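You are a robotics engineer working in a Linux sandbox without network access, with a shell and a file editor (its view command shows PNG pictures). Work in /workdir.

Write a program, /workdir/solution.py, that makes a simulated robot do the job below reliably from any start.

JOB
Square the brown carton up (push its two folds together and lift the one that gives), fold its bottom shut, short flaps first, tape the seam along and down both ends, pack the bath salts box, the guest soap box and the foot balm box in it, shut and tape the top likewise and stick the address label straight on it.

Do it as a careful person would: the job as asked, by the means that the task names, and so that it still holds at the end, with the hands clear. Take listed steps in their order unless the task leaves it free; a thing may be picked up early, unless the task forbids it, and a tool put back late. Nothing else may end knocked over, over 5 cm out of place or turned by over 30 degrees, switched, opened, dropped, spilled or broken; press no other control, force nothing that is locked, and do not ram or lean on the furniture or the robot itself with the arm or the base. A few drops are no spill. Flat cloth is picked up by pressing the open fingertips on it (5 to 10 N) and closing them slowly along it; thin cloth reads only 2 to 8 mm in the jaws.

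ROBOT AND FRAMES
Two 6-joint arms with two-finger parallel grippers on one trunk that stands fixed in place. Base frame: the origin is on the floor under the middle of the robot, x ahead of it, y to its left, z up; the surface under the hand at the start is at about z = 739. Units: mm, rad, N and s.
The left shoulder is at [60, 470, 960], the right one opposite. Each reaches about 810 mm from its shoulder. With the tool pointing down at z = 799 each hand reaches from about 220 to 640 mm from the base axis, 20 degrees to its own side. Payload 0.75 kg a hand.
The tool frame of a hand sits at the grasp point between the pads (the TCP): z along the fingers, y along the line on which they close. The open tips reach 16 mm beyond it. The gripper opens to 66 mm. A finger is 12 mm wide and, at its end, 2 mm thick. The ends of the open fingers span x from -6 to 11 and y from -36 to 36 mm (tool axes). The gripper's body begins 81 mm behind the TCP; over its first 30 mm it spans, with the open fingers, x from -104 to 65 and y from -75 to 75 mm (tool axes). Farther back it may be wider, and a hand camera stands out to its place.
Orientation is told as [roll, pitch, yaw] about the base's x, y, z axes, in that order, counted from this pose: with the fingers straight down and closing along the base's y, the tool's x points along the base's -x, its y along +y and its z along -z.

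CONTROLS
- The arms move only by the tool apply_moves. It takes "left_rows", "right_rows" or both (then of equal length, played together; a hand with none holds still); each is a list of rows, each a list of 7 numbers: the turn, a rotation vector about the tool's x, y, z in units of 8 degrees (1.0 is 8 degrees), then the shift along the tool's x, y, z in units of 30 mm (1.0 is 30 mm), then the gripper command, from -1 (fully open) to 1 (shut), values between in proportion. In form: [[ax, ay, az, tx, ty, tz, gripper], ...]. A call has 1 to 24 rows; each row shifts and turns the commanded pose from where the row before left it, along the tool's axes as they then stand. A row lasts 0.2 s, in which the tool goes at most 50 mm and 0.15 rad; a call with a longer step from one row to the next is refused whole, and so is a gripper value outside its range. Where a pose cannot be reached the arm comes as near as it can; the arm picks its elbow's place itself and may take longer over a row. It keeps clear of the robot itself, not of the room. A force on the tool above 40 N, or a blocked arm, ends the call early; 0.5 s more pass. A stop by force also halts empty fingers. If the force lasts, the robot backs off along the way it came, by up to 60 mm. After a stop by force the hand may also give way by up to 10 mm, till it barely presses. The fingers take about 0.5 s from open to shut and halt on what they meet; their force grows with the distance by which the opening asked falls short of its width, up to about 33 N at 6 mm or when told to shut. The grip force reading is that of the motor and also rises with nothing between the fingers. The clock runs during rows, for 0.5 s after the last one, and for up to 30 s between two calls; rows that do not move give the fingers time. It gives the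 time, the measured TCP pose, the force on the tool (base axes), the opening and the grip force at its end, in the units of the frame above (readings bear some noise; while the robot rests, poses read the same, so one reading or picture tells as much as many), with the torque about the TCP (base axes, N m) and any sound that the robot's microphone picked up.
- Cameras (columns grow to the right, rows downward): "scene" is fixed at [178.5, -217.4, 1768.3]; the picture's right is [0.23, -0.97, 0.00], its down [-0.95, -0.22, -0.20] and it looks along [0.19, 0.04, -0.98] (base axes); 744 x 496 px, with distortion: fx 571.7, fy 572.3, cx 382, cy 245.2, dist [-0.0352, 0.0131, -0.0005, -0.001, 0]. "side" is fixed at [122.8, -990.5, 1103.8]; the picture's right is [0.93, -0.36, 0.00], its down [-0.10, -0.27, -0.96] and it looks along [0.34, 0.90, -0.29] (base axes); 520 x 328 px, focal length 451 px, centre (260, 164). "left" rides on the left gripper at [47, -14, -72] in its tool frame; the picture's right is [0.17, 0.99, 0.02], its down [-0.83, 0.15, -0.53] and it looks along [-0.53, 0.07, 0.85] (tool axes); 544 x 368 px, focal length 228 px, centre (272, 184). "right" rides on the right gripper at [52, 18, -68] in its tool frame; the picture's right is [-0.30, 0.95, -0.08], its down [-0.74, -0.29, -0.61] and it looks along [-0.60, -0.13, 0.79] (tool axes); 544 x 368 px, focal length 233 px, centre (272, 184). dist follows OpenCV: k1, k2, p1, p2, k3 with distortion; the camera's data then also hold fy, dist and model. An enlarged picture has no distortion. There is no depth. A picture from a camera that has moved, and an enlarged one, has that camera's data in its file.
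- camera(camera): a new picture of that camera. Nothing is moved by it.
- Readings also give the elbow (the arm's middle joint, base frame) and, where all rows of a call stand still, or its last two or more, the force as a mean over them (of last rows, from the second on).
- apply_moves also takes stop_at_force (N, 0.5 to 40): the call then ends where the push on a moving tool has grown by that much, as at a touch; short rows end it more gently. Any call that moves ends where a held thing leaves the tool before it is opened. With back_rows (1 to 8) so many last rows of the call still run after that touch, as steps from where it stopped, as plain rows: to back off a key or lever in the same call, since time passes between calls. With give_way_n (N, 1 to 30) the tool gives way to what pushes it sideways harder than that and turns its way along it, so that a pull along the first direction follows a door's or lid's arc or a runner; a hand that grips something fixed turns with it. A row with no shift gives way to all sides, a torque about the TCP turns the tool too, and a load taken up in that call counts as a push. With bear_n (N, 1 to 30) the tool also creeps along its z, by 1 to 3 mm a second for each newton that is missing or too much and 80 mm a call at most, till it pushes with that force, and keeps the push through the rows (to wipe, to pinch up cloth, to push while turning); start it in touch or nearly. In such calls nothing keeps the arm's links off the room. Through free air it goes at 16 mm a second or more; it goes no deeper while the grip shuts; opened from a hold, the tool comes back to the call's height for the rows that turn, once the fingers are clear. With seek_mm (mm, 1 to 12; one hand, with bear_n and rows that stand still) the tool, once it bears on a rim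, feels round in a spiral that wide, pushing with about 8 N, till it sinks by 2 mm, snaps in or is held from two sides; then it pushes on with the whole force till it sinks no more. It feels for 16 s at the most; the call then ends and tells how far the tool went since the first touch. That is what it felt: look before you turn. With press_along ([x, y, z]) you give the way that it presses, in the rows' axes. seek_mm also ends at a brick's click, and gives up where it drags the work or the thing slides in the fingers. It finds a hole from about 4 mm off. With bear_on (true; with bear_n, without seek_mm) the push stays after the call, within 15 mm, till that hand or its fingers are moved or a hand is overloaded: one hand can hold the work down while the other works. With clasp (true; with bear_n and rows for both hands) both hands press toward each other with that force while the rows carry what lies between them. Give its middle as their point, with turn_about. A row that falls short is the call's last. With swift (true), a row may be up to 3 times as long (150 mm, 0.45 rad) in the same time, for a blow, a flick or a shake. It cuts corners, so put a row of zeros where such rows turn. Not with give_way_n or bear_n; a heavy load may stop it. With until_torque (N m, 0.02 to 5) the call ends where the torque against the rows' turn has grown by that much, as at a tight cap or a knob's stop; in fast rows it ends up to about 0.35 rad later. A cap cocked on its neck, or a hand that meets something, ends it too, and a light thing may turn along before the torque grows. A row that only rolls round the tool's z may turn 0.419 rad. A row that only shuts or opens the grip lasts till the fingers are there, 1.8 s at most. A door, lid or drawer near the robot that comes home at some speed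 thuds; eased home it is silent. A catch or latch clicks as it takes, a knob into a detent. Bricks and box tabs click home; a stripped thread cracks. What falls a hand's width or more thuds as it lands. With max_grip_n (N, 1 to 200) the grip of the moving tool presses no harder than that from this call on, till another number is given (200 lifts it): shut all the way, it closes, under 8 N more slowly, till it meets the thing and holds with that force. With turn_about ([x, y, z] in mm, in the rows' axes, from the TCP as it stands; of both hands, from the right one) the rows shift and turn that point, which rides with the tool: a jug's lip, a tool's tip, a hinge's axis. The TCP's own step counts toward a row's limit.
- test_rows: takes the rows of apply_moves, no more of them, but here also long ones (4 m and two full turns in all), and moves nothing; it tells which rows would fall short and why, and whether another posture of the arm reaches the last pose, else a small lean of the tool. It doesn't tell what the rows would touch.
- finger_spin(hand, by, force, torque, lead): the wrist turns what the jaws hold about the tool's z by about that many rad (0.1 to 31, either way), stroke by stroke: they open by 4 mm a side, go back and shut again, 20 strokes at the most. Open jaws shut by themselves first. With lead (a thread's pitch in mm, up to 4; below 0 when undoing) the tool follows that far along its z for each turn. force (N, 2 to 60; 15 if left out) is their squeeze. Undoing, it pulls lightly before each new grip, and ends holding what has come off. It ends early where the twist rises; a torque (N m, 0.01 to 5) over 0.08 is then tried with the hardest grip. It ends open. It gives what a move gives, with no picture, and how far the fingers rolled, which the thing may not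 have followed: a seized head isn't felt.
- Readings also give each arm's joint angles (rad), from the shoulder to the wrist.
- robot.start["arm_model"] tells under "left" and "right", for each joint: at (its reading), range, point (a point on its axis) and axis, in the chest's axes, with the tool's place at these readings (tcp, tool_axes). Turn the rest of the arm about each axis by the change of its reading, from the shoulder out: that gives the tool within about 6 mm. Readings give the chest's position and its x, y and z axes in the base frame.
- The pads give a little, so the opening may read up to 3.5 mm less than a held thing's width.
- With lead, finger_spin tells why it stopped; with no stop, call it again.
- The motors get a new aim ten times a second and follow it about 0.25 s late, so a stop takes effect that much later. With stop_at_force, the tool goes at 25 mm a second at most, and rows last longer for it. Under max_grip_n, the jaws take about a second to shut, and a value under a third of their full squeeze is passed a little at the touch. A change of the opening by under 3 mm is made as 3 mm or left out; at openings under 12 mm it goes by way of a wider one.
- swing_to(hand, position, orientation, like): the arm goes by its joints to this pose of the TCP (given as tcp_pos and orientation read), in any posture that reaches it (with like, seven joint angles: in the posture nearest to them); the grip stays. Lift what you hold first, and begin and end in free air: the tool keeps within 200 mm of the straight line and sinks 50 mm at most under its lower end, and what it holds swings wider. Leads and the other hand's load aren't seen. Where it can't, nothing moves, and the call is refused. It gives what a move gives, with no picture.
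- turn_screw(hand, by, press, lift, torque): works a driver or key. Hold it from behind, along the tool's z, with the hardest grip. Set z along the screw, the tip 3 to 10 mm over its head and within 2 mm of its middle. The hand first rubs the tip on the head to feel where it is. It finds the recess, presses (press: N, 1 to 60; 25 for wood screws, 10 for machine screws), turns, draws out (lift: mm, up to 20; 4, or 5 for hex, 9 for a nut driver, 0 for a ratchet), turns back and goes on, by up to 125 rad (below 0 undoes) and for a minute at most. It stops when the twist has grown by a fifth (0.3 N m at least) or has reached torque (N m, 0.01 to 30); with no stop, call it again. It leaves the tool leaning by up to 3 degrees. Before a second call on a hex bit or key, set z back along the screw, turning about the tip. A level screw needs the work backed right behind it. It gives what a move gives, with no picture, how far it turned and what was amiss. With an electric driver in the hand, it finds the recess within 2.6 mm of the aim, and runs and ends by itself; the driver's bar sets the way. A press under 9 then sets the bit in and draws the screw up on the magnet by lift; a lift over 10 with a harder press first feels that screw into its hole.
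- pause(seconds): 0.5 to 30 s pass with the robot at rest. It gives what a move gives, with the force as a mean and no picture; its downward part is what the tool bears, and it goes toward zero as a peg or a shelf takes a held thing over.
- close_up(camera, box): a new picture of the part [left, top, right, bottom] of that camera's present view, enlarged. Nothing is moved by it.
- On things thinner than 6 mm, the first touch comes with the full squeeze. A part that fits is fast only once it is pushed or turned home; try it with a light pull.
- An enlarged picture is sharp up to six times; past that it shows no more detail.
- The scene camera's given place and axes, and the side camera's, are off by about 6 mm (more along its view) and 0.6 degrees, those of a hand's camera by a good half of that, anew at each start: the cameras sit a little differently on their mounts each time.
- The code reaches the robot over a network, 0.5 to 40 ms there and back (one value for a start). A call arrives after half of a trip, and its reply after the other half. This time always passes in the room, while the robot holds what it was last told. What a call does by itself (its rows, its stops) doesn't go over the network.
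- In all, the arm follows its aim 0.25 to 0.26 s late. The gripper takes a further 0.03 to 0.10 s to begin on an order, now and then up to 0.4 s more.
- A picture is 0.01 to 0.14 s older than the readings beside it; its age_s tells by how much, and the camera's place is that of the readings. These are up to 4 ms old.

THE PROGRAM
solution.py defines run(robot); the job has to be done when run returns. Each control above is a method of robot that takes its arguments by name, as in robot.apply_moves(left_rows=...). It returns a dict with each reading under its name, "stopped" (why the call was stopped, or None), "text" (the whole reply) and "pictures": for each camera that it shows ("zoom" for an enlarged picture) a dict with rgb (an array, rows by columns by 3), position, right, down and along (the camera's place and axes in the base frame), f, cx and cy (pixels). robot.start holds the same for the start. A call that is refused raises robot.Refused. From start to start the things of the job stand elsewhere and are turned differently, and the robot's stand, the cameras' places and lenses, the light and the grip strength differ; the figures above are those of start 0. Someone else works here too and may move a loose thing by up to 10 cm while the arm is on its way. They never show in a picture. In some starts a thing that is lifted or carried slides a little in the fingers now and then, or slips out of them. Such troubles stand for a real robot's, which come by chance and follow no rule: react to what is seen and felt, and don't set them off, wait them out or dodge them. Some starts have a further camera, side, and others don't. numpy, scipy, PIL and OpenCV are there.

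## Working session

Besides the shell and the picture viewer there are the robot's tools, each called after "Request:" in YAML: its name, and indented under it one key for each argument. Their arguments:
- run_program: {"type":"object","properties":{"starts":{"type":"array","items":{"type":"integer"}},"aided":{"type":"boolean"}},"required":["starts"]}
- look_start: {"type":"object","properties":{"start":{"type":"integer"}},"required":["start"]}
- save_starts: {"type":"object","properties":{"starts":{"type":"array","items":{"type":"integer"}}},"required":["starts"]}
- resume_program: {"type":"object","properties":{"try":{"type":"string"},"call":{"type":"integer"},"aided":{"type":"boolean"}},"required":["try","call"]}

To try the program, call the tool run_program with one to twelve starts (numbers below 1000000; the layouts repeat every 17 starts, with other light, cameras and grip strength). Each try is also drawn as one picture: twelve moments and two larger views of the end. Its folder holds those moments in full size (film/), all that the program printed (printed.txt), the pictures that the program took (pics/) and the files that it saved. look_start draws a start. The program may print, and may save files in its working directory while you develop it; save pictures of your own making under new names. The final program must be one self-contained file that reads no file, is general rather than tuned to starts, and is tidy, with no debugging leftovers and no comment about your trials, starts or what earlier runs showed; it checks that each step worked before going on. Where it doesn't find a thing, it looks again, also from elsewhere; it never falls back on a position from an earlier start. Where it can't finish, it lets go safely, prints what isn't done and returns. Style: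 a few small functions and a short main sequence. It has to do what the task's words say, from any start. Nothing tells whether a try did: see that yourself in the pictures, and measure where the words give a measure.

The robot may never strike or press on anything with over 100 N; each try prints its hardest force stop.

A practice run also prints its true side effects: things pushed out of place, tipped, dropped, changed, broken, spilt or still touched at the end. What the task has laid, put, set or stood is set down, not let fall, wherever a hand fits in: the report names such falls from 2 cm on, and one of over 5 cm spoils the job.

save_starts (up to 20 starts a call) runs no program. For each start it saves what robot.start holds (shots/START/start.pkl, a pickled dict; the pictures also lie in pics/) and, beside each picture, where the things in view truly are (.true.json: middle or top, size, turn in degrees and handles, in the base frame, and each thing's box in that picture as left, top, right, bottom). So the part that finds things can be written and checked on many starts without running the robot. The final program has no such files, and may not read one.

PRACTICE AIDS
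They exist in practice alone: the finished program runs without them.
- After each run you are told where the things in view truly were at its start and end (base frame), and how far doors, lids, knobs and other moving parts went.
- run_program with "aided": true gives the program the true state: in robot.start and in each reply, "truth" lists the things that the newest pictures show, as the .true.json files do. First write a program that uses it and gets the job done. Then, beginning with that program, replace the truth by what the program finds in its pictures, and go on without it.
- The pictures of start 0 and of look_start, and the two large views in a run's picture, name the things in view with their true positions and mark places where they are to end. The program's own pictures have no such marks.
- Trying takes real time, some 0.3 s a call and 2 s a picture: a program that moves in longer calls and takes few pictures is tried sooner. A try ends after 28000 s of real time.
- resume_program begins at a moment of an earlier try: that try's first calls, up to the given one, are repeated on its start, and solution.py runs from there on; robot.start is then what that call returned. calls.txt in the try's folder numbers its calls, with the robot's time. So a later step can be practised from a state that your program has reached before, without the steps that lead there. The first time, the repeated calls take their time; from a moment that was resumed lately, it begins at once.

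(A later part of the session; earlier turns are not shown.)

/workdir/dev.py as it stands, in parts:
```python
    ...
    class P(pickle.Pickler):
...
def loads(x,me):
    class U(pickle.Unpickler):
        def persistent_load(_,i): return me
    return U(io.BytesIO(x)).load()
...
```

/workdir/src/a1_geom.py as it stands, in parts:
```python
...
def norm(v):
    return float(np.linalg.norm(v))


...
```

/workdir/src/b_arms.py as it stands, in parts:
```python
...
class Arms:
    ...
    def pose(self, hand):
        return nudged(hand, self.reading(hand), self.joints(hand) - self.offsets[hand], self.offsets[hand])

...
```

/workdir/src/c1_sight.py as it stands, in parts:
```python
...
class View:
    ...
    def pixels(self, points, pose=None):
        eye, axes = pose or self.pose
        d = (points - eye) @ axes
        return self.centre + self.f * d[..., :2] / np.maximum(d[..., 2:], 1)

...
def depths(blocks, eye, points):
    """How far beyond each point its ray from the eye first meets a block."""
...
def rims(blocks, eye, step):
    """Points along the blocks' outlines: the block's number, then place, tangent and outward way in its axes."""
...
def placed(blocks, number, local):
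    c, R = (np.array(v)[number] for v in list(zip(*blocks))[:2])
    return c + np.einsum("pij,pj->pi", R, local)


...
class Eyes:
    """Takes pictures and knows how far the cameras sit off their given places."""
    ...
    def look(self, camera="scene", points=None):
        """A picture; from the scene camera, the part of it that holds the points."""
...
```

Request:
run_program:
  starts: [0,2,20,4,10,11,12,13,14]
  aided: true

```text
start 0: the program ran to its end; ended at 77 s after 44 calls; force stops 0; side effects: none; picture: runs/057_start0/film.png
truly, at the start (base frame, mm): brown carton middle [380.0, -240.0, 741.0], turned -55.0 degrees; bath salts box middle [356.0, 133.0, 757.0], turned 112.0 degrees; brown carton inside top [344.0, -265.0, 817.0], turned -55.0 degrees; guest soap box middle [286.0, -2.0, 753.0], turned -20.0 degrees; foot balm box middle [250.0, 121.0, 755.0], turned -87.0 degrees; address label middle [499.0, 56.0, 814.0], turned -52.0 degrees; brown carton back bottom flap middle [393.0, -413.0, 750.0], turned to 0.0 degrees (shut 90.0, open 0.0); label feeder middle [519.0, 72.0, 776.0], turned -52.0 degrees; brown carton back wall middle [466.0, -363.0, 750.0], turned to 178.0 degrees (shut 90.0, open 0.0); brown carton right bottom flap middle [416.0, -440.0, 743.0], turned to -0.0 degrees (shut 90.0, open 0.0); brown carton front bottom flap middle [307.0, -290.0, 741.0], turned to 0.0 degrees (shut 90.0, open 0.0); brown carton left bottom flap middle [290.0, -259.0, 747.0], turned to 0.0 degrees (shut 90.0, open 0.0); brown carton left top flap middle [430.0, -162.0, 747.0], turned to 0.0 degrees (shut 90.0, open 0.0); brown carton left wall middle [360.0, -211.0, 747.0], turned to 2.0 degrees (shut 90.0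, open 0.0); brown carton back top flap middle [539.0, -312.0, 750.0], turned to 0.0 degrees (shut 90.0, open 0.0); brown carton front top flap middle [453.0, -189.0, 741.0], turned to 0.0 degrees (shut 90.0, open 0.0)
truly, at the end (base frame, mm): brown carton middle [380.0, -240.0, 741.0], turned -55.0 degrees; bath salts box middle [356.0, 133.0, 757.0], turned 112.0 degrees; brown carton inside top [344.0, -265.0, 817.0], turned -55.0 degrees; guest soap box middle [286.0, -2.0, 753.0], turned -20.0 degrees; foot balm box middle [250.0, 121.0, 755.0], turned -87.0 degrees; address label middle [499.0, 56.0, 814.0], turned -52.0 degrees; red tape gun middle [458.0, -566.0, 768.0], turned 3.0 degrees; brown carton right bottom flap middle [416.0, -440.0, 743.0], turned to -0.0 degrees (shut 90.0, open 0.0); brown carton back bottom flap middle [393.0, -413.0, 750.0], turned to 0.0 degrees (shut 90.0, open 0.0)
truly, parts that move: brown carton back bottom flap turns from 90 (shut) to 0 (open) degrees: 0 at the start, 0 to 0 on the way, 0 at the end; brown carton back wall turns from 90 (shut) to 0 (open) degrees: 178 at the start, 178 to 178 on the way, 178 at the end; brown carton right bottom flap turns from 90 (shut) to 0 (open) degrees: -0 at the start, -0 to -0 on the way, -0 at the end; brown carton front bottom flap turns from 90 (shut) to 0 (open) degrees: 0 at the start, 0 to 0 on the way, 0 at the end; brown carton left bottom flap turns from 90 (shut) to 0 (open) degrees: 0 at the start, 0 to 0 on the way, 0 at the end; brown carton left top flap turns from 90 (shut) to 0 (open) degrees: 0 at the start, 0 to 0 on the way, 0 at the end; brown carton left wall turns from 90 (shut) to 0 (open) degrees: 2 at the start, 2 to 2 on the way, 2 at the end; brown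 carton back top flap turns from 90 (shut) to 0 (open) degrees: 0 at the start, 0 to 0 on the way, 0 at the end

start 2: the program ran to its end; ended at 82 s after 46 calls; force stops 0; side effects: none; picture: runs/057_start2/film.png
truly, at the start (base frame, mm): brown carton middle [388.0, -163.0, 735.0], turned -116.0 degrees; bath salts box middle [393.0, 194.0, 754.0], turned -69.0 degrees; brown carton inside top [348.0, -144.0, 812.0], turned -116.0 degrees; guest soap box middle [313.0, 55.0, 749.0], turned -91.0 degrees; foot balm box middle [472.0, 31.0, 752.0], turned -77.0 degrees; address label middle [580.0, 77.0, 808.0], turned -99.0 degrees; brown carton back wall middle [324.0, -298.0, 744.0], turned to 178.0 degrees (shut 90.0, open 0.0); brown carton left wall middle [403.0, -131.0, 741.0], turned to 2.0 degrees (shut 90.0, open 0.0); brown carton back top flap middle [404.0, -336.0, 744.0], turned to 0.0 degrees (shut 90.0, open 0.0); brown carton front top flap middle [468.0, -201.0, 735.0], turned to 0.0 degrees (shut 90.0, open 0.0); brown carton left top flap middle [480.0, -168.0, 741.0], turned to 0.0 degrees (shut 90.0, open 0.0); brown carton back bottom flap middle [243.0, -260.0, 744.0], turned to 0.0 degrees (shut 90.0, open 0.0); brown carton front bottom flap middle [308.0, -124.0, 735.0], turned to 0.0 degrees (shut 90.0, open 0.0); brown carton left bottom flap middle [327.0, -94.0, 741.0], turned to 0.0 degrees (shut 90.0, open 0.0); brown carton right bottom flap middle [232.0, -293.0, 737.0], turned to -0.0 degrees (shut 90.0, open 0.0); red tape gun middle [371.0, -536.0, 762.0], turned 29.0 degrees
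truly, at the end (base frame, mm): brown carton middle [388.0, -163.0, 735.0], turned -116.0 degrees; bath salts box middle [393.0, 194.0, 754.0], turned -69.0 degrees; brown carton inside top [348.0, -144.0, 812.0], turned -116.0 degrees; guest soap box middle [313.0, 55.0, 749.0], turned -91.0 degrees; foot balm box middle [472.0, 31.0, 752.0], turned -77.0 degrees; address label middle [580.0, 77.0, 808.0], turned -99.0 degrees; red tape gun middle [371.0, -536.0, 762.0], turned 29.0 degrees
truly, parts that move: brown carton back wall turns from 90 (shut) to 0 (open) degrees: 178 at the start, 178 to 178 on the way, 178 at the end; brown carton left wall turns from 90 (shut) to 0 (open) degrees: 2 at the start, 2 to 2 on the way, 2 at the end; brown carton back top flap turns from 90 (shut) to 0 (open) degrees: 0 at the start, 0 to 0 on the way, 0 at the end; brown carton front top flap turns from 90 (shut) to 0 (open) degrees: 0 at the start, 0 to 0 on the way, 0 at the end; brown carton left top flap turns from 90 (shut) to 0 (open) degrees: 0 at the start, 0 to 0 on the way, 0 at the end; brown carton back bottom flap turns from 90 (shut) to 0 (open) degrees: 0 at the start, 0 to 0 on the way, 0 at the end; brown carton front bottom flap turns from 90 (shut) to 0 (open) degrees: 0 at the start, 0 to 0 on the way, 0 at the end; brown carton left bottom flap turns from 90 (shut) to 0 (open) degrees: 0 at the start, 0 to 0 on the way, 0 at the end

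start 20: the program ran to its end; ended at 83 s after 45 calls; force stops 0; side effects: none; picture: runs/057_start20/film.png
truly, at the start (base frame, mm): brown carton middle [444.0, -147.0, 742.0], turned -68.0 degrees; bath salts box middle [385.0, 63.0, 761.0], turned -149.0 degrees; brown carton inside top [402.0, -164.0, 819.0], turned -68.0 degrees; guest soap box middle [384.0, 227.0, 756.0], turned -3.0 degrees; foot balm box middle [259.0, 169.0, 759.0], turned -47.0 degrees; address label middle [525.0, 125.0, 815.0], turned -76.0 degrees; brown carton left bottom flap middle [352.0, -146.0, 749.0], turned to 0.0 degrees (shut 90.0, open 0.0); brown carton front bottom flap middle [361.0, -180.0, 742.0], turned to 0.0 degrees (shut 90.0, open 0.0); label feeder middle [550.0, 131.0, 778.0], turned -76.0 degrees; brown carton left wall middle [431.0, -115.0, 749.0], turned to 2.0 degrees (shut 90.0, open 0.0); brown carton back bottom flap middle [417.0, -319.0, 751.0], turned to 0.0 degrees (shut 90.0, open 0.0); brown carton back wall middle [499.0, -286.0, 751.0], turned to 178.0 degrees (shut 90.0, open 0.0); brown carton right bottom flap middle [433.0, -351.0, 745.0], turned to -0.0 degrees (shut 90.0, open 0.0); brown carton left top flap middle [509.0, -83.0, 749.0], turned to 0.0 degrees (shut 90.0, open 0.0); brown carton front top flap middle [526.0, -114.0, 742.0], turned to 0.0 degrees (shut 90.0, open 0.0); brown carton right wall middle [512.0, -319.0, 745.0], turned to 2.0 degrees (shut 90.0, open 0.0)
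truly, at the end (base frame, mm): brown carton middle [444.0, -147.0, 742.0], turned -68.0 degrees; bath salts box middle [385.0, 63.0, 761.0], turned -149.0 degrees; brown carton inside top [402.0, -164.0, 819.0], turned -68.0 degrees; guest soap box middle [384.0, 227.0, 756.0], turned -3.0 degrees; foot balm box middle [259.0, 169.0, 759.0], turned -47.0 degrees; address label middle [525.0, 125.0, 815.0], turned -76.0 degrees; red tape gun middle [576.0, -534.0, 769.0], turned -19.0 degrees
truly, parts that move: brown carton left bottom flap turns from 90 (shut) to 0 (open) degrees: 0 at the start, 0 to 0 on the way, 0 at the end; brown carton front bottom flap turns from 90 (shut) to 0 (open) degrees: 0 at the start, 0 to 0 on the way, 0 at the end; brown carton left wall turns from 90 (shut) to 0 (open) degrees: 2 at the start, 2 to 2 on the way, 2 at the end; brown carton back bottom flap turns from 90 (shut) to 0 (open) degrees: 0 at the start, 0 to 0 on the way, 0 at the end; brown carton back wall turns from 90 (shut) to 0 (open) degrees: 178 at the start, 178 to 178 on the way, 178 at the end; brown carton right bottom flap turns from 90 (shut) to 0 (open) degrees: -0 at the start, -0 to -0 on the way, -0 at the end; brown carton left top flap turns from 90 (shut) to 0 (open) degrees: 0 at the start, 0 to 0 on the way, 0 at the end; brown carton front top flap turns from 90 (shut) to 0 (open) degrees: 0 at the start, 0 to 0 on the way, 0 at the end

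start 4: the program ran to its end; ended at 6 s after 4 calls; force stops 0; side effects: none; picture: runs/057_start4/film.png
truly, at the start (base frame, mm): bath salts box middle [356.0, 174.0, 763.0], turned -98.0 degrees; brown carton inside top [448.0, -141.0, 820.0], turned -125.0 degrees; guest soap box middle [463.0, 300.0, 758.0], turned 178.0 degrees; foot balm box middle [367.0, 39.0, 761.0], turned -101.0 degrees; address label middle [503.0, 50.0, 817.0], turned -100.0 degrees; brown carton front bottom flap middle [412.0, -115.0, 743.0], turned to 0.0 degrees (shut 90.0, open 0.0); brown carton back bottom flap middle [325.0, -238.0, 752.0], turned to 0.0 degrees (shut 90.0, open 0.0); brown carton left bottom flap middle [435.0, -89.0, 750.0], turned to 0.0 degrees (shut 90.0, open 0.0); brown carton right bottom flap middle [308.0, -269.0, 746.0], turned to -0.0 degrees (shut 90.0, open 0.0); brown carton back wall middle [398.0, -289.0, 752.0], turned to 178.0 degrees (shut 90.0, open 0.0); brown carton left wall middle [505.0, -138.0, 750.0], turned to 2.0 degrees (shut 90.0, open 0.0); brown carton right wall middle [378.0, -318.0, 746.0], turned to 2.0 degrees (shut 90.0, open 0.0); label feeder middle [529.0, 46.0, 779.0], turned -100.0 degrees; brown carton front top flap middle [557.0, -218.0, 743.0], turned to 0.0 degrees (shut 90.0, open 0.0); brown carton left top flap middle [574.0, -187.0, 750.0], turned to 0.0 degrees (shut 90.0, open 0.0); brown carton back top flap middle [470.0, -340.0, 752.0], turned to 0.0 degrees (shut 90.0, open 0.0)
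truly, at the end (base frame, mm): bath salts box middle [356.0, 174.0, 763.0], turned -98.0 degrees; brown carton inside top [448.0, -141.0, 820.0], turned -125.0 degrees; guest soap box middle [463.0, 300.0, 758.0], turned 178.0 degrees; foot balm box middle [367.0, 39.0, 761.0], turned -101.0 degrees; address label middle [503.0, 50.0, 817.0], turned -100.0 degrees; red tape gun middle [439.0, -536.0, 770.0], turned -44.0 degrees
truly, parts that move: brown carton front bottom flap turns from 90 (shut) to 0 (open) degrees: 0 at the start, 0 to 0 on the way, 0 at the end; brown carton back bottom flap turns from 90 (shut) to 0 (open) degrees: 0 at the start, 0 to 0 on the way, 0 at the end; brown carton left bottom flap turns from 90 (shut) to 0 (open) degrees: 0 at the start, 0 to 0 on the way, 0 at the end; brown carton right bottom flap turns from 90 (shut) to 0 (open) degrees: -0 at the start, -0 to -0 on the way, -0 at the end; brown carton back wall turns from 90 (shut) to 0 (open) degrees: 178 at the start, 178 to 178 on the way, 178 at the end; brown carton left wall turns from 90 (shut) to 0 (open) degrees: 2 at the start, 2 to 2 on the way, 2 at the end; brown carton right wall turns from 90 (shut) to 0 (open) degrees: 2 at the start, 2 to 2 on the way, 2 at the end; brown carton front top flap turns from 90 (shut) to 0 (open) degrees: 0 at the start, 0 to 0 on the way, 0 at the end

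start 10: the program ran to its end; ended at 82 s after 44 calls; force stops 0; side effects: none; picture: runs/057_start10/film.png
truly, at the start (base frame, mm): brown carton middle [427.0, -240.0, 732.0], turned -96.0 degrees; bath salts box middle [400.0, -50.0, 750.0], turned -159.0 degrees; brown carton inside top [382.0, -235.0, 809.0], turned -96.0 degrees; guest soap box middle [377.0, 179.0, 745.0], turned -82.0 degrees; foot balm box middle [347.0, 63.0, 748.0], turned 11.0 degrees; address label middle [553.0, -10.0, 806.0], turned -91.0 degrees; brown carton back wall middle [410.0, -389.0, 741.0], turned to 178.0 degrees (shut 90.0, open 0.0); brown carton back top flap middle [498.0, -399.0, 741.0], turned to 0.0 degrees (shut 90.0, open 0.0); brown carton back bottom flap middle [322.0, -379.0, 741.0], turned to 0.0 degrees (shut 90.0, open 0.0); brown carton left wall middle [430.0, -205.0, 739.0], turned to 2.0 degrees (shut 90.0, open 0.0); brown carton front top flap middle [515.0, -250.0, 732.0], turned to 0.0 degrees (shut 90.0, open 0.0); label feeder middle [579.0, -11.0, 768.0], turned -91.0 degrees; brown carton left top flap middle [515.0, -215.0, 739.0], turned to 0.0 degrees (shut 90.0, open 0.0); brown carton right bottom flap middle [322.0, -415.0, 735.0], turned to -0.0 degrees (shut 90.0, open 0.0); brown carton front bottom flap middle [338.0, -230.0, 732.0], turned to 0.0 degrees (shut 90.0, open 0.0); brown carton left bottom flap middle [346.0, -196.0, 739.0], turned to 0.0 degrees (shut 90.0, open 0.0)
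truly, at the end (base frame, mm): brown carton middle [427.0, -240.0, 732.0], turned -96.0 degrees; bath salts box middle [400.0, -50.0, 750.0], turned -159.0 degrees; brown carton inside top [382.0, -235.0, 809.0], turned -96.0 degrees; guest soap box middle [377.0, 179.0, 745.0], turned -82.0 degrees; foot balm box middle [347.0, 63.0, 748.0], turned 11.0 degrees; address label middle [553.0, -10.0, 806.0], turned -91.0 degrees; red tape gun middle [428.0, -641.0, 759.0], turned -37.0 degrees; brown carton right bottom flap middle [322.0, -415.0, 735.0], turned to -0.0 degrees (shut 90.0, open 0.0); brown carton right wall middle [406.0, -424.0, 735.0], turned to 2.0 degrees (shut 90.0, open 0.0)
truly, parts that move: brown carton back wall turns from 90 (shut) to 0 (open) degrees: 178 at the start, 178 to 178 on the way, 178 at the end; brown carton back top flap turns from 90 (shut) to 0 (open) degrees: 0 at the start, 0 to 0 on the way, 0 at the end; brown carton back bottom flap turns from 90 (shut) to 0 (open) degrees: 0 at the start, 0 to 0 on the way, 0 at the end; brown carton left wall turns from 90 (shut) to 0 (open) degrees: 2 at the start, 2 to 2 on the way, 2 at the end; brown carton front top flap turns from 90 (shut) to 0 (open) degrees: 0 at the start, 0 to 0 on the way, 0 at the end; brown carton left top flap turns from 90 (shut) to 0 (open) degrees: 0 at the start, 0 to 0 on the way, 0 at the end; brown carton right bottom flap turns from 90 (shut) to 0 (open) degrees: -0 at the start, -0 to -0 on the way, -0 at the end; brown carton front bottom flap turns from 90 (shut) to 0 (open) degrees: 0 at the start, 0 to 0 on the way, 0 at the end

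start 11: the program ran to its end; ended at 93 s after 47 calls; force stops 0; side effects: none; picture: runs/057_start11/film.png
truly, at the start (base frame, mm): brown carton middle [336.0, -249.0, 732.0], turned -101.0 degrees; bath salts box middle [402.0, -29.0, 750.0], turned 160.0 degrees; brown carton inside top [293.0, -241.0, 809.0], turned -101.0 degrees; guest soap box middle [421.0, 235.0, 745.0], turned -19.0 degrees; foot balm box middle [350.0, 124.0, 748.0], turned -23.0 degrees; address label middle [570.0, -74.0, 806.0], turned -67.0 degrees; brown carton back top flap middle [394.0, -414.0, 741.0], turned to 0.0 degrees (shut 90.0, open 0.0); brown carton back wall middle [307.0, -396.0, 741.0], turned to 178.0 degrees (shut 90.0, open 0.0); brown carton front top flap middle [424.0, -267.0, 732.0], turned to 0.0 degrees (shut 90.0, open 0.0); brown carton left top flap middle [427.0, -232.0, 739.0], turned to 0.0 degrees (shut 90.0, open 0.0); brown carton left wall middle [343.0, -215.0, 739.0], turned to 2.0 degrees (shut 90.0, open 0.0); brown carton back bottom flap middle [220.0, -379.0, 741.0], turned to 0.0 degrees (shut 90.0, open 0.0); brown carton front bottom flap middle [249.0, -232.0, 732.0], turned to 0.0 degrees (shut 90.0, open 0.0); brown carton left bottom flap middle [260.0, -198.0, 739.0], turned to 0.0 degrees (shut 90.0, open 0.0); red tape gun middle [354.0, -632.0, 759.0], turned 3.0 degrees; carton leaflet middle [730.0, -442.0, 863.0], turned -107.0 degrees
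truly, at the end (base frame, mm): brown carton middle [336.0, -249.0, 732.0], turned -101.0 degrees; bath salts box middle [402.0, -29.0, 750.0], turned 160.0 degrees; brown carton inside top [293.0, -241.0, 809.0], turned -101.0 degrees; guest soap box middle [421.0, 235.0, 745.0], turned -19.0 degrees; foot balm box middle [350.0, 124.0, 748.0], turned -23.0 degrees; address label middle [570.0, -74.0, 806.0], turned -67.0 degrees; red tape gun middle [354.0, -632.0, 759.0], turned 3.0 degrees; brown carton right top flap middle [383.0, -448.0, 735.0], turned to -0.0 degrees (shut 90.0, open 0.0); brown carton right wall middle [300.0, -431.0, 735.0], turned to 2.0 degrees (shut 90.0, open 0.0); brown carton back top flap middle [394.0, -414.0, 741.0], turned to 0.0 degrees (shut 90.0, open 0.0)
truly, parts that move: brown carton back top flap turns from 90 (shut) to 0 (open) degrees: 0 at the start, 0 to 0 on the way, 0 at the end; brown carton back wall turns from 90 (shut) to 0 (open) degrees: 178 at the start, 178 to 178 on the way, 178 at the end; brown carton front top flap turns from 90 (shut) to 0 (open) degrees: 0 at the start, 0 to 0 on the way, 0 at the end; brown carton left top flap turns from 90 (shut) to 0 (open) degrees: 0 at the start, 0 to 0 on the way, 0 at the end; brown carton left wall turns from 90 (shut) to 0 (open) degrees: 2 at the start, 2 to 2 on the way, 2 at the end; brown carton back bottom flap turns from 90 (shut) to 0 (open) degrees: 0 at the start, 0 to 0 on the way, 0 at the end; brown carton front bottom flap turns from 90 (shut) to 0 (open) degrees: 0 at the start, 0 to 0 on the way, 0 at the end; brown carton left bottom flap turns from 90 (shut) to 0 (open) degrees: 0 at the start, 0 to 0 on the way, 0 at the end

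start 12: the program ran to its end; ended at 80 s after 44 calls; force stops 0; side effects: none; picture: runs/057_start12/film.png
truly, at the start (base frame, mm): brown carton middle [442.0, -58.0, 732.0], turned -80.0 degrees; bath salts box middle [410.0, 303.0, 750.0], turned -78.0 degrees; brown carton inside top [398.0, -66.0, 809.0], turned -80.0 degrees; guest soap box middle [420.0, 168.0, 745.0], turned 175.0 degrees; foot balm box middle [647.0, 329.0, 748.0], turned 118.0 degrees; address label middle [581.0, 201.0, 806.0], turned -95.0 degrees; brown carton left bottom flap middle [352.0, -39.0, 739.0], turned to 0.0 degrees (shut 90.0, open 0.0); brown carton front bottom flap middle [355.0, -74.0, 732.0], turned to 0.0 degrees (shut 90.0, open 0.0); brown carton back bottom flap middle [381.0, -222.0, 741.0], turned to 0.0 degrees (shut 90.0, open 0.0); brown carton left wall middle [436.0, -24.0, 739.0], turned to 2.0 degrees (shut 90.0, open 0.0); brown carton back wall middle [469.0, -206.0, 741.0], turned to 178.0 degrees (shut 90.0, open 0.0); label feeder middle [607.0, 199.0, 768.0], turned -95.0 degrees; brown carton left top flap middle [520.0, -9.0, 739.0], turned to 0.0 degrees (shut 90.0, open 0.0); brown carton front top flap middle [530.0, -43.0, 732.0], turned to 0.0 degrees (shut 90.0, open 0.0); brown carton back top flap middle [556.0, -190.0, 741.0], turned to 0.0 degrees (shut 90.0, open 0.0)
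truly, at the end (base frame, mm): brown carton middle [442.0, -58.0, 732.0], turned -80.0 degrees; bath salts box middle [410.0, 303.0, 750.0], turned -78.0 degrees; brown carton inside top [398.0, -66.0, 809.0], turned -80.0 degrees; guest soap box middle [420.0, 168.0, 745.0], turned 175.0 degrees; foot balm box middle [647.0, 329.0, 748.0], turned 118.0 degrees; address label middle [581.0, 201.0, 806.0], turned -95.0 degrees
truly, parts that move: brown carton left bottom flap turns from 90 (shut) to 0 (open) degrees: 0 at the start, 0 to 0 on the way, 0 at the end; brown carton front bottom flap turns from 90 (shut) to 0 (open) degrees: 0 at the start, 0 to 0 on the way, 0 at the end; brown carton back bottom flap turns from 90 (shut) to 0 (open) degrees: 0 at the start, 0 to 0 on the way, 0 at the end; brown carton left wall turns from 90 (shut) to 0 (open) degrees: 2 at the start, 2 to 2 on the way, 2 at the end; brown carton back wall turns from 90 (shut) to 0 (open) degrees: 178 at the start, 178 to 178 on the way, 178 at the end; brown carton left top flap turns from 90 (shut) to 0 (open) degrees: 0 at the start, 0 to 0 on the way, 0 at the end; brown carton front top flap turns from 90 (shut) to 0 (open) degrees: 0 at the start, 0 to 0 on the way, 0 at the end; brown carton back top flap turns from 90 (shut) to 0 (open) degrees: 0 at the start, 0 to 0 on the way, 0 at the end

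start 13: the program ran to its end; ended at 87 s after 47 calls; force stops 0; side effects: none; picture: runs/057_start13/film.png
truly, at the start (base frame, mm): brown carton middle [388.0, -121.0, 735.0], turned -95.0 degrees; bath salts box middle [596.0, 294.0, 753.0], turned -7.0 degrees; brown carton inside top [344.0, -117.0, 812.0], turned -95.0 degrees; guest soap box middle [368.0, 133.0, 748.0], turned 150.0 degrees; foot balm box middle [485.0, 114.0, 751.0], turned 17.0 degrees; address label middle [632.0, 103.0, 808.0], turned -123.0 degrees; brown carton left bottom flap middle [307.0, -78.0, 742.0], turned to 0.0 degrees (shut 90.0, open 0.0); brown carton front bottom flap middle [300.0, -113.0, 735.0], turned to 0.0 degrees (shut 90.0, open 0.0); brown carton left wall middle [391.0, -86.0, 742.0], turned to 2.0 degrees (shut 90.0, open 0.0); brown carton back bottom flap middle [285.0, -262.0, 744.0], turned to 0.0 degrees (shut 90.0, open 0.0); brown carton back wall middle [374.0, -270.0, 744.0], turned to 178.0 degrees (shut 90.0, open 0.0); brown carton left top flap middle [476.0, -94.0, 742.0], turned to 0.0 degrees (shut 90.0, open 0.0); brown carton front top flap middle [476.0, -130.0, 735.0], turned to 0.0 degrees (shut 90.0, open 0.0); brown carton back top flap middle [462.0, -279.0, 744.0], turned to 0.0 degrees (shut 90.0, open 0.0); label feeder middle [654.0, 89.0, 771.0], turned -123.0 degrees
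truly, at the end (base frame, mm): brown carton middle [388.0, -121.0, 735.0], turned -95.0 degrees; bath salts box middle [596.0, 294.0, 753.0], turned -7.0 degrees; brown carton inside top [344.0, -117.0, 812.0], turned -95.0 degrees; guest soap box middle [368.0, 133.0, 748.0], turned 150.0 degrees; foot balm box middle [485.0, 114.0, 751.0], turned 17.0 degrees; address label middle [632.0, 103.0, 808.0], turned -123.0 degrees; red tape gun middle [508.0, -493.0, 762.0], turned -38.0 degrees
truly, parts that move: brown carton left bottom flap turns from 90 (shut) to 0 (open) degrees: 0 at the start, 0 to 0 on the way, 0 at the end; brown carton front bottom flap turns from 90 (shut) to 0 (open) degrees: 0 at the start, 0 to 0 on the way, 0 at the end; brown carton left wall turns from 90 (shut) to 0 (open) degrees: 2 at the start, 2 to 2 on the way, 2 at the end; brown carton back bottom flap turns from 90 (shut) to 0 (open) degrees: 0 at the start, 0 to 0 on the way, 0 at the end; brown carton back wall turns from 90 (shut) to 0 (open) degrees: 178 at the start, 178 to 178 on the way, 178 at the end; brown carton left top flap turns from 90 (shut) to 0 (open) degrees: 0 at the start, 0 to 0 on the way, 0 at the end; brown carton front top flap turns from 90 (shut) to 0 (open) degrees: 0 at the start, 0 to 0 on the way, 0 at the end; brown carton back top flap turns from 90 (shut) to 0 (open) degrees: 0 at the start, 0 to 0 on the way, 0 at the end

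start 14: the program ran to its end; ended at 5 s after 4 calls; force stops 0; side effects: none; picture: runs/057_start14/film.png
truly, at the start (base frame, mm): bath salts box middle [341.0, 128.0, 750.0], turned 56.0 degrees; brown carton inside top [457.0, -233.0, 810.0], turned -115.0 degrees; guest soap box middle [366.0, 12.0, 745.0], turned -128.0 degrees; foot balm box middle [322.0, -102.0, 748.0], turned 116.0 degrees; address label middle [527.0, 10.0, 806.0], turned -55.0 degrees; brown carton back wall middle [434.0, -387.0, 742.0], turned to 178.0 degrees (shut 90.0, open 0.0); brown carton back top flap middle [515.0, -425.0, 742.0], turned to 0.0 degrees (shut 90.0, open 0.0); brown carton back bottom flap middle [354.0, -350.0, 742.0], turned to 0.0 degrees (shut 90.0, open 0.0); brown carton right bottom flap middle [342.0, -383.0, 736.0], turned to -0.0 degrees (shut 90.0, open 0.0); brown carton front top flap middle [578.0, -289.0, 733.0], turned to 0.0 degrees (shut 90.0, open 0.0); brown carton left wall middle [512.0, -220.0, 739.0], turned to 2.0 degrees (shut 90.0, open 0.0); brown carton front bottom flap middle [417.0, -214.0, 733.0], turned to 0.0 degrees (shut 90.0, open 0.0); brown carton left top flap middle [589.0, -256.0, 739.0], turned to 0.0 degrees (shut 90.0, open 0.0); brown carton left bottom flap middle [435.0, -184.0, 739.0], turned to 0.0 degrees (shut 90.0, open 0.0); red tape gun middle [518.0, -662.0, 760.0], turned -15.0 degrees; label feeder middle [548.0, 25.0, 769.0], turned -55.0 degrees
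truly, at the end (base frame, mm): bath salts box middle [341.0, 128.0, 750.0], turned 56.0 degrees; brown carton inside top [457.0, -233.0, 810.0], turned -115.0 degrees; guest soap box middle [366.0, 12.0, 745.0], turned -128.0 degrees; foot balm box middle [322.0, -102.0, 748.0], turned 116.0 degrees; address label middle [527.0, 10.0, 806.0], turned -55.0 degrees; red tape gun middle [518.0, -662.0, 760.0], turned -15.0 degrees
truly, parts that move: brown carton back wall turns from 90 (shut) to 0 (open) degrees: 178 at the start, 178 to 178 on the way, 178 at the end; brown carton back top flap turns from 90 (shut) to 0 (open) degrees: 0 at the start, 0 to 0 on the way, 0 at the end; brown carton back bottom flap turns from 90 (shut) to 0 (open) degrees: 0 at the start, 0 to 0 on the way, 0 at the end; brown carton right bottom flap turns from 90 (shut) to 0 (open) degrees: -0 at the start, -0 to -0 on the way, -0 at the end; brown carton front top flap turns from 90 (shut) to 0 (open) degrees: 0 at the start, 0 to 0 on the way, 0 at the end; brown carton left wall turns from 90 (shut) to 0 (open) degrees: 2 at the start, 2 to 2 on the way, 2 at the end; brown carton front bottom flap turns from 90 (shut) to 0 (open) degrees: 0 at the start, 0 to 0 on the way, 0 at the end; brown carton left top flap turns from 90 (shut) to 0 (open) degrees: 0 at the start, 0 to 0 on the way, 0 at the end
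```

```bash
cd /workdir; cat > all.sh <<'E'
#!/bin/bash
# logs of the last run number (TAIL lines each)
cd /workdir; r=${1:-$(ls runs | tail -1 | cut -c1-3)}; for d in $(ls -dv runs/${r}_*); do echo "## $d"; grep -E "${G:-.}" $d/log.txt | cut -c1-${W:-200} | tail -${TAIL:-8}; done
E
chmod +x all.sh; G='^\[[0-9]+\] (\[|STOP|Tr|END)|Failed|Error' ./all.sh
```

```text
## runs/057_start0
[4] [ 374.6 -235.2  -55.2] [380.0, -240.0, 741.0] -55.0
[44] [ 381.6 -240.6  739.4  -55.5] [739.0, 742.0] [0.87, 0.9, 0.95, 0.89, 0.82, 0.86, 0.84, 0.98, 0.92, 0.93, 0.85, 0.94, 0.96, 0.95, 0.9, 0.8, 0.93] 4.1
[44] END t 77.3 real 72.4
## runs/057_start2
[4] [ 405.9 -146.  -115. ] [388.0, -163.0, 735.0] -116.0
[46] [ 384.  -164.5  731.9 -116. ] [733.0, 737.0] [0.75, 0.83, 0.8, 0.93, 0.86, 0.84, 0.87, 0.84, 0.9, 0.93, 0.8, 0.8, 0.71, 0.9, 0.82, 1.0, 0.93] 3.4
[46] END t 81.8 real 78.4
## runs/057_start4
[4] Traceback (most recent call last):
KeyError: 'brown carton'
[4] END t 5.7 real 5.7
## runs/057_start10
[4] [ 420.7 -237.4  -95.8] [427.0, -240.0, 732.0] -96.0
[44] [ 427.3 -237.6  727.6  -96.4] [730.0, 734.0] [0.83, 0.9, 0.97, 0.97, 0.93, 0.82, 0.82, 0.88, 0.85, 0.8, 0.94, 0.93, 0.89, 0.96, 0.96, 0.99, 0.91] 3.6
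[44] END t 82.2 real 74.9
## runs/057_start11
[4] [ 342.2 -256.4 -102.1] [336.0, -249.0, 732.0] -101.0
[47] [ 338.4 -245.6  730.7 -101.4] [730.0, 734.0] [0.76, 0.6, 0.71, 0.82, 0.68, 0.88, 0.87, 0.86, 0.79, 0.36, 0.44, 0.62, 0.54, 0.62, 0.6, 0.51, 0.62] 4.0
[47] END t 92.9 real 81.7
## runs/057_start12
[4] [443.9 -59.3 -79.7] [442.0, -58.0, 732.0] -80.0
[44] [448.1 -56.3 736.9 -79.7] [730.0, 734.0] [0.81, 0.98, 0.92, 0.93, 0.84, 0.86, 0.96, 0.89, 0.82, 0.8, 0.97, 0.85, 0.77, 0.79, 0.9, 1.0, 0.92] 4.2
[44] END t 80.0 real 72.0
## runs/057_start13
[4] [ 391.2 -121.1  -95.2] [388.0, -121.0, 735.0] -95.0
[47] [ 392.7 -117.8  733.1  -94.8] [733.0, 737.0] [0.69, 0.92, 1.0, 0.84, 0.93, 0.88, 0.94, 0.9, 1.0, 0.96, 0.87, 0.94, 0.98, 0.85, 0.95, 0.91, 0.89] 3.5
[47] END t 86.6 real 78.2
## runs/057_start14
[4] Traceback (most recent call last):
KeyError: 'brown carton'
[4] END t 5.4 real 5.5
## runs/057_start20
[4] [ 446.3 -149.7  -68.6] [444.0, -147.0, 742.0] -68.0
[45] [ 447.4 -151.4  738.   -68.7] [740.0, 744.0] [0.76, 0.89, 0.89, 0.84, 0.9, 0.92, 0.86, 0.99, 0.95, 0.85, 0.86, 0.99, 0.97, 0.83, 0.92, 0.95, 0.9] 3.6
[45] END t 83.2 real 73.7
```

```bash
cd /workdir && cat >> dev.py <<'E'
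class Replay(Dev):
    """offline access to a run's states and pictures"""
    def __init__(s,d):
        s.d=d if '/' in d else '/workdir/runs/'+d; s.hist=pickle.load(open(s.d+'/hist.pkl','rb')); s.pics=sorted(int(f[-8:-4]) for f in glob.glob(s.d+'/p[0-9]*.pkl'))
    def at(s,n): s.__dict__.update(loads(s.hist[n],s)); return s
    def call(s,name,**kw):
        p=pickle.load(open(f'{s.d}/p{s.n:04d}.pkl','rb')); return {'pictures':{kw['camera']:p,'zoom':p}}
    def view(s,E,n):
        off=s.__dict__.get('offsets'); s.at(n); s.offsets=off or s.offsets; p=s.call(0,camera='x')['pictures']['x']; w=E.whole
        c='scene' if p['position'][2]>1500 else min(HANDS,key=lambda h:norm(s.pose(h)[0]-p['position']))
        v=E.look(c); E.whole=w or E.whole; return v
def draw(v,blocks,im=None,col=(255,0,0),pose=None):
    im=((v.rgb*1.15).clip(0,1)*255).astype(np.uint8)[...,::-1].copy() if im is None else im; pose=pose or v.pose
    r=rims(blocks,pose[0],4); P=placed(blocks,r[:,0].astype(int),r[:,1:4])
    for p in v.pixels(P[depths(blocks,pose[0],P)>-1],pose).round().astype(int):
        if 0<=p[0]<im.shape[1] and 0<=p[1]<im.shape[0]: im[p[1],p[0]]=col
    return im
def sheet(ims,cols,w,h=None,f='/workdir/w/a.png'):
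    h=h or w*2//3; out=np.zeros((h*((len(ims)-1)//cols+1),w*cols,3),np.uint8)
    for i,m in enumerate(ims):
        k=min(w/m.shape[1],h/m.shape[0]); m=cv2.resize(m,(int(m.shape[1]*k),int(m.shape[0]*k)),interpolation=cv2.INTER_AREA if k<1 else cv2.INTER_CUBIC); out[i//cols*h:,i%cols*w:][:m.shape[0],:m.shape[1]]=m
    cv2.imwrite(f,out)
E
python3 - <<'E'
import sys; sys.path.insert(0,'/workdir')
from dev import *
ims=[]
for s in 12,11,20:
    b=Replay(f'057_start{s}'); E=Eyes(b)
    print([round(norm(b.at(n).pose(h)[0]-b.at(n-1).pose(h)[0]),1) for n,h in zip(b.pics[4:],['left']*8+['right']*8)],b.at(20).now['t'],b.at(21).now['t'],b.at(22).now['t'])
    for n in b.pics[5],b.pics[14]:
        v=b.view(E,n); im=draw(v,v.hiding[:8] if v.camera=='left' else v.hiding[-8:],col=(0,0,255)); ims.append(im[90:250,120:440])
sheet(ims,2,800,400)
E
```

```text
[0.0, 0.0, 0.0, 0.0, 0.0, 0.0, 0.0, 0.0, 0.0, 0.0, 0.0, 0.0, 0.0, 0.0, 0.0, 0.0] 28.8 30.9 30.9
[0.0, 0.0, 0.0, 0.0, 0.0, 0.0, 0.0, 0.0, 0.0, 0.0, 0.0, 0.0, 0.0, 0.0, 0.0, 0.0] 28.3 30.7 30.7
[0.0, 0.0, 0.0, 0.0, 0.0, 0.0, 0.0, 0.0, 0.0, 0.0, 0.0, 0.0, 0.0, 0.0, 0.0, 0.0] 29.7 33.3 33.3
```

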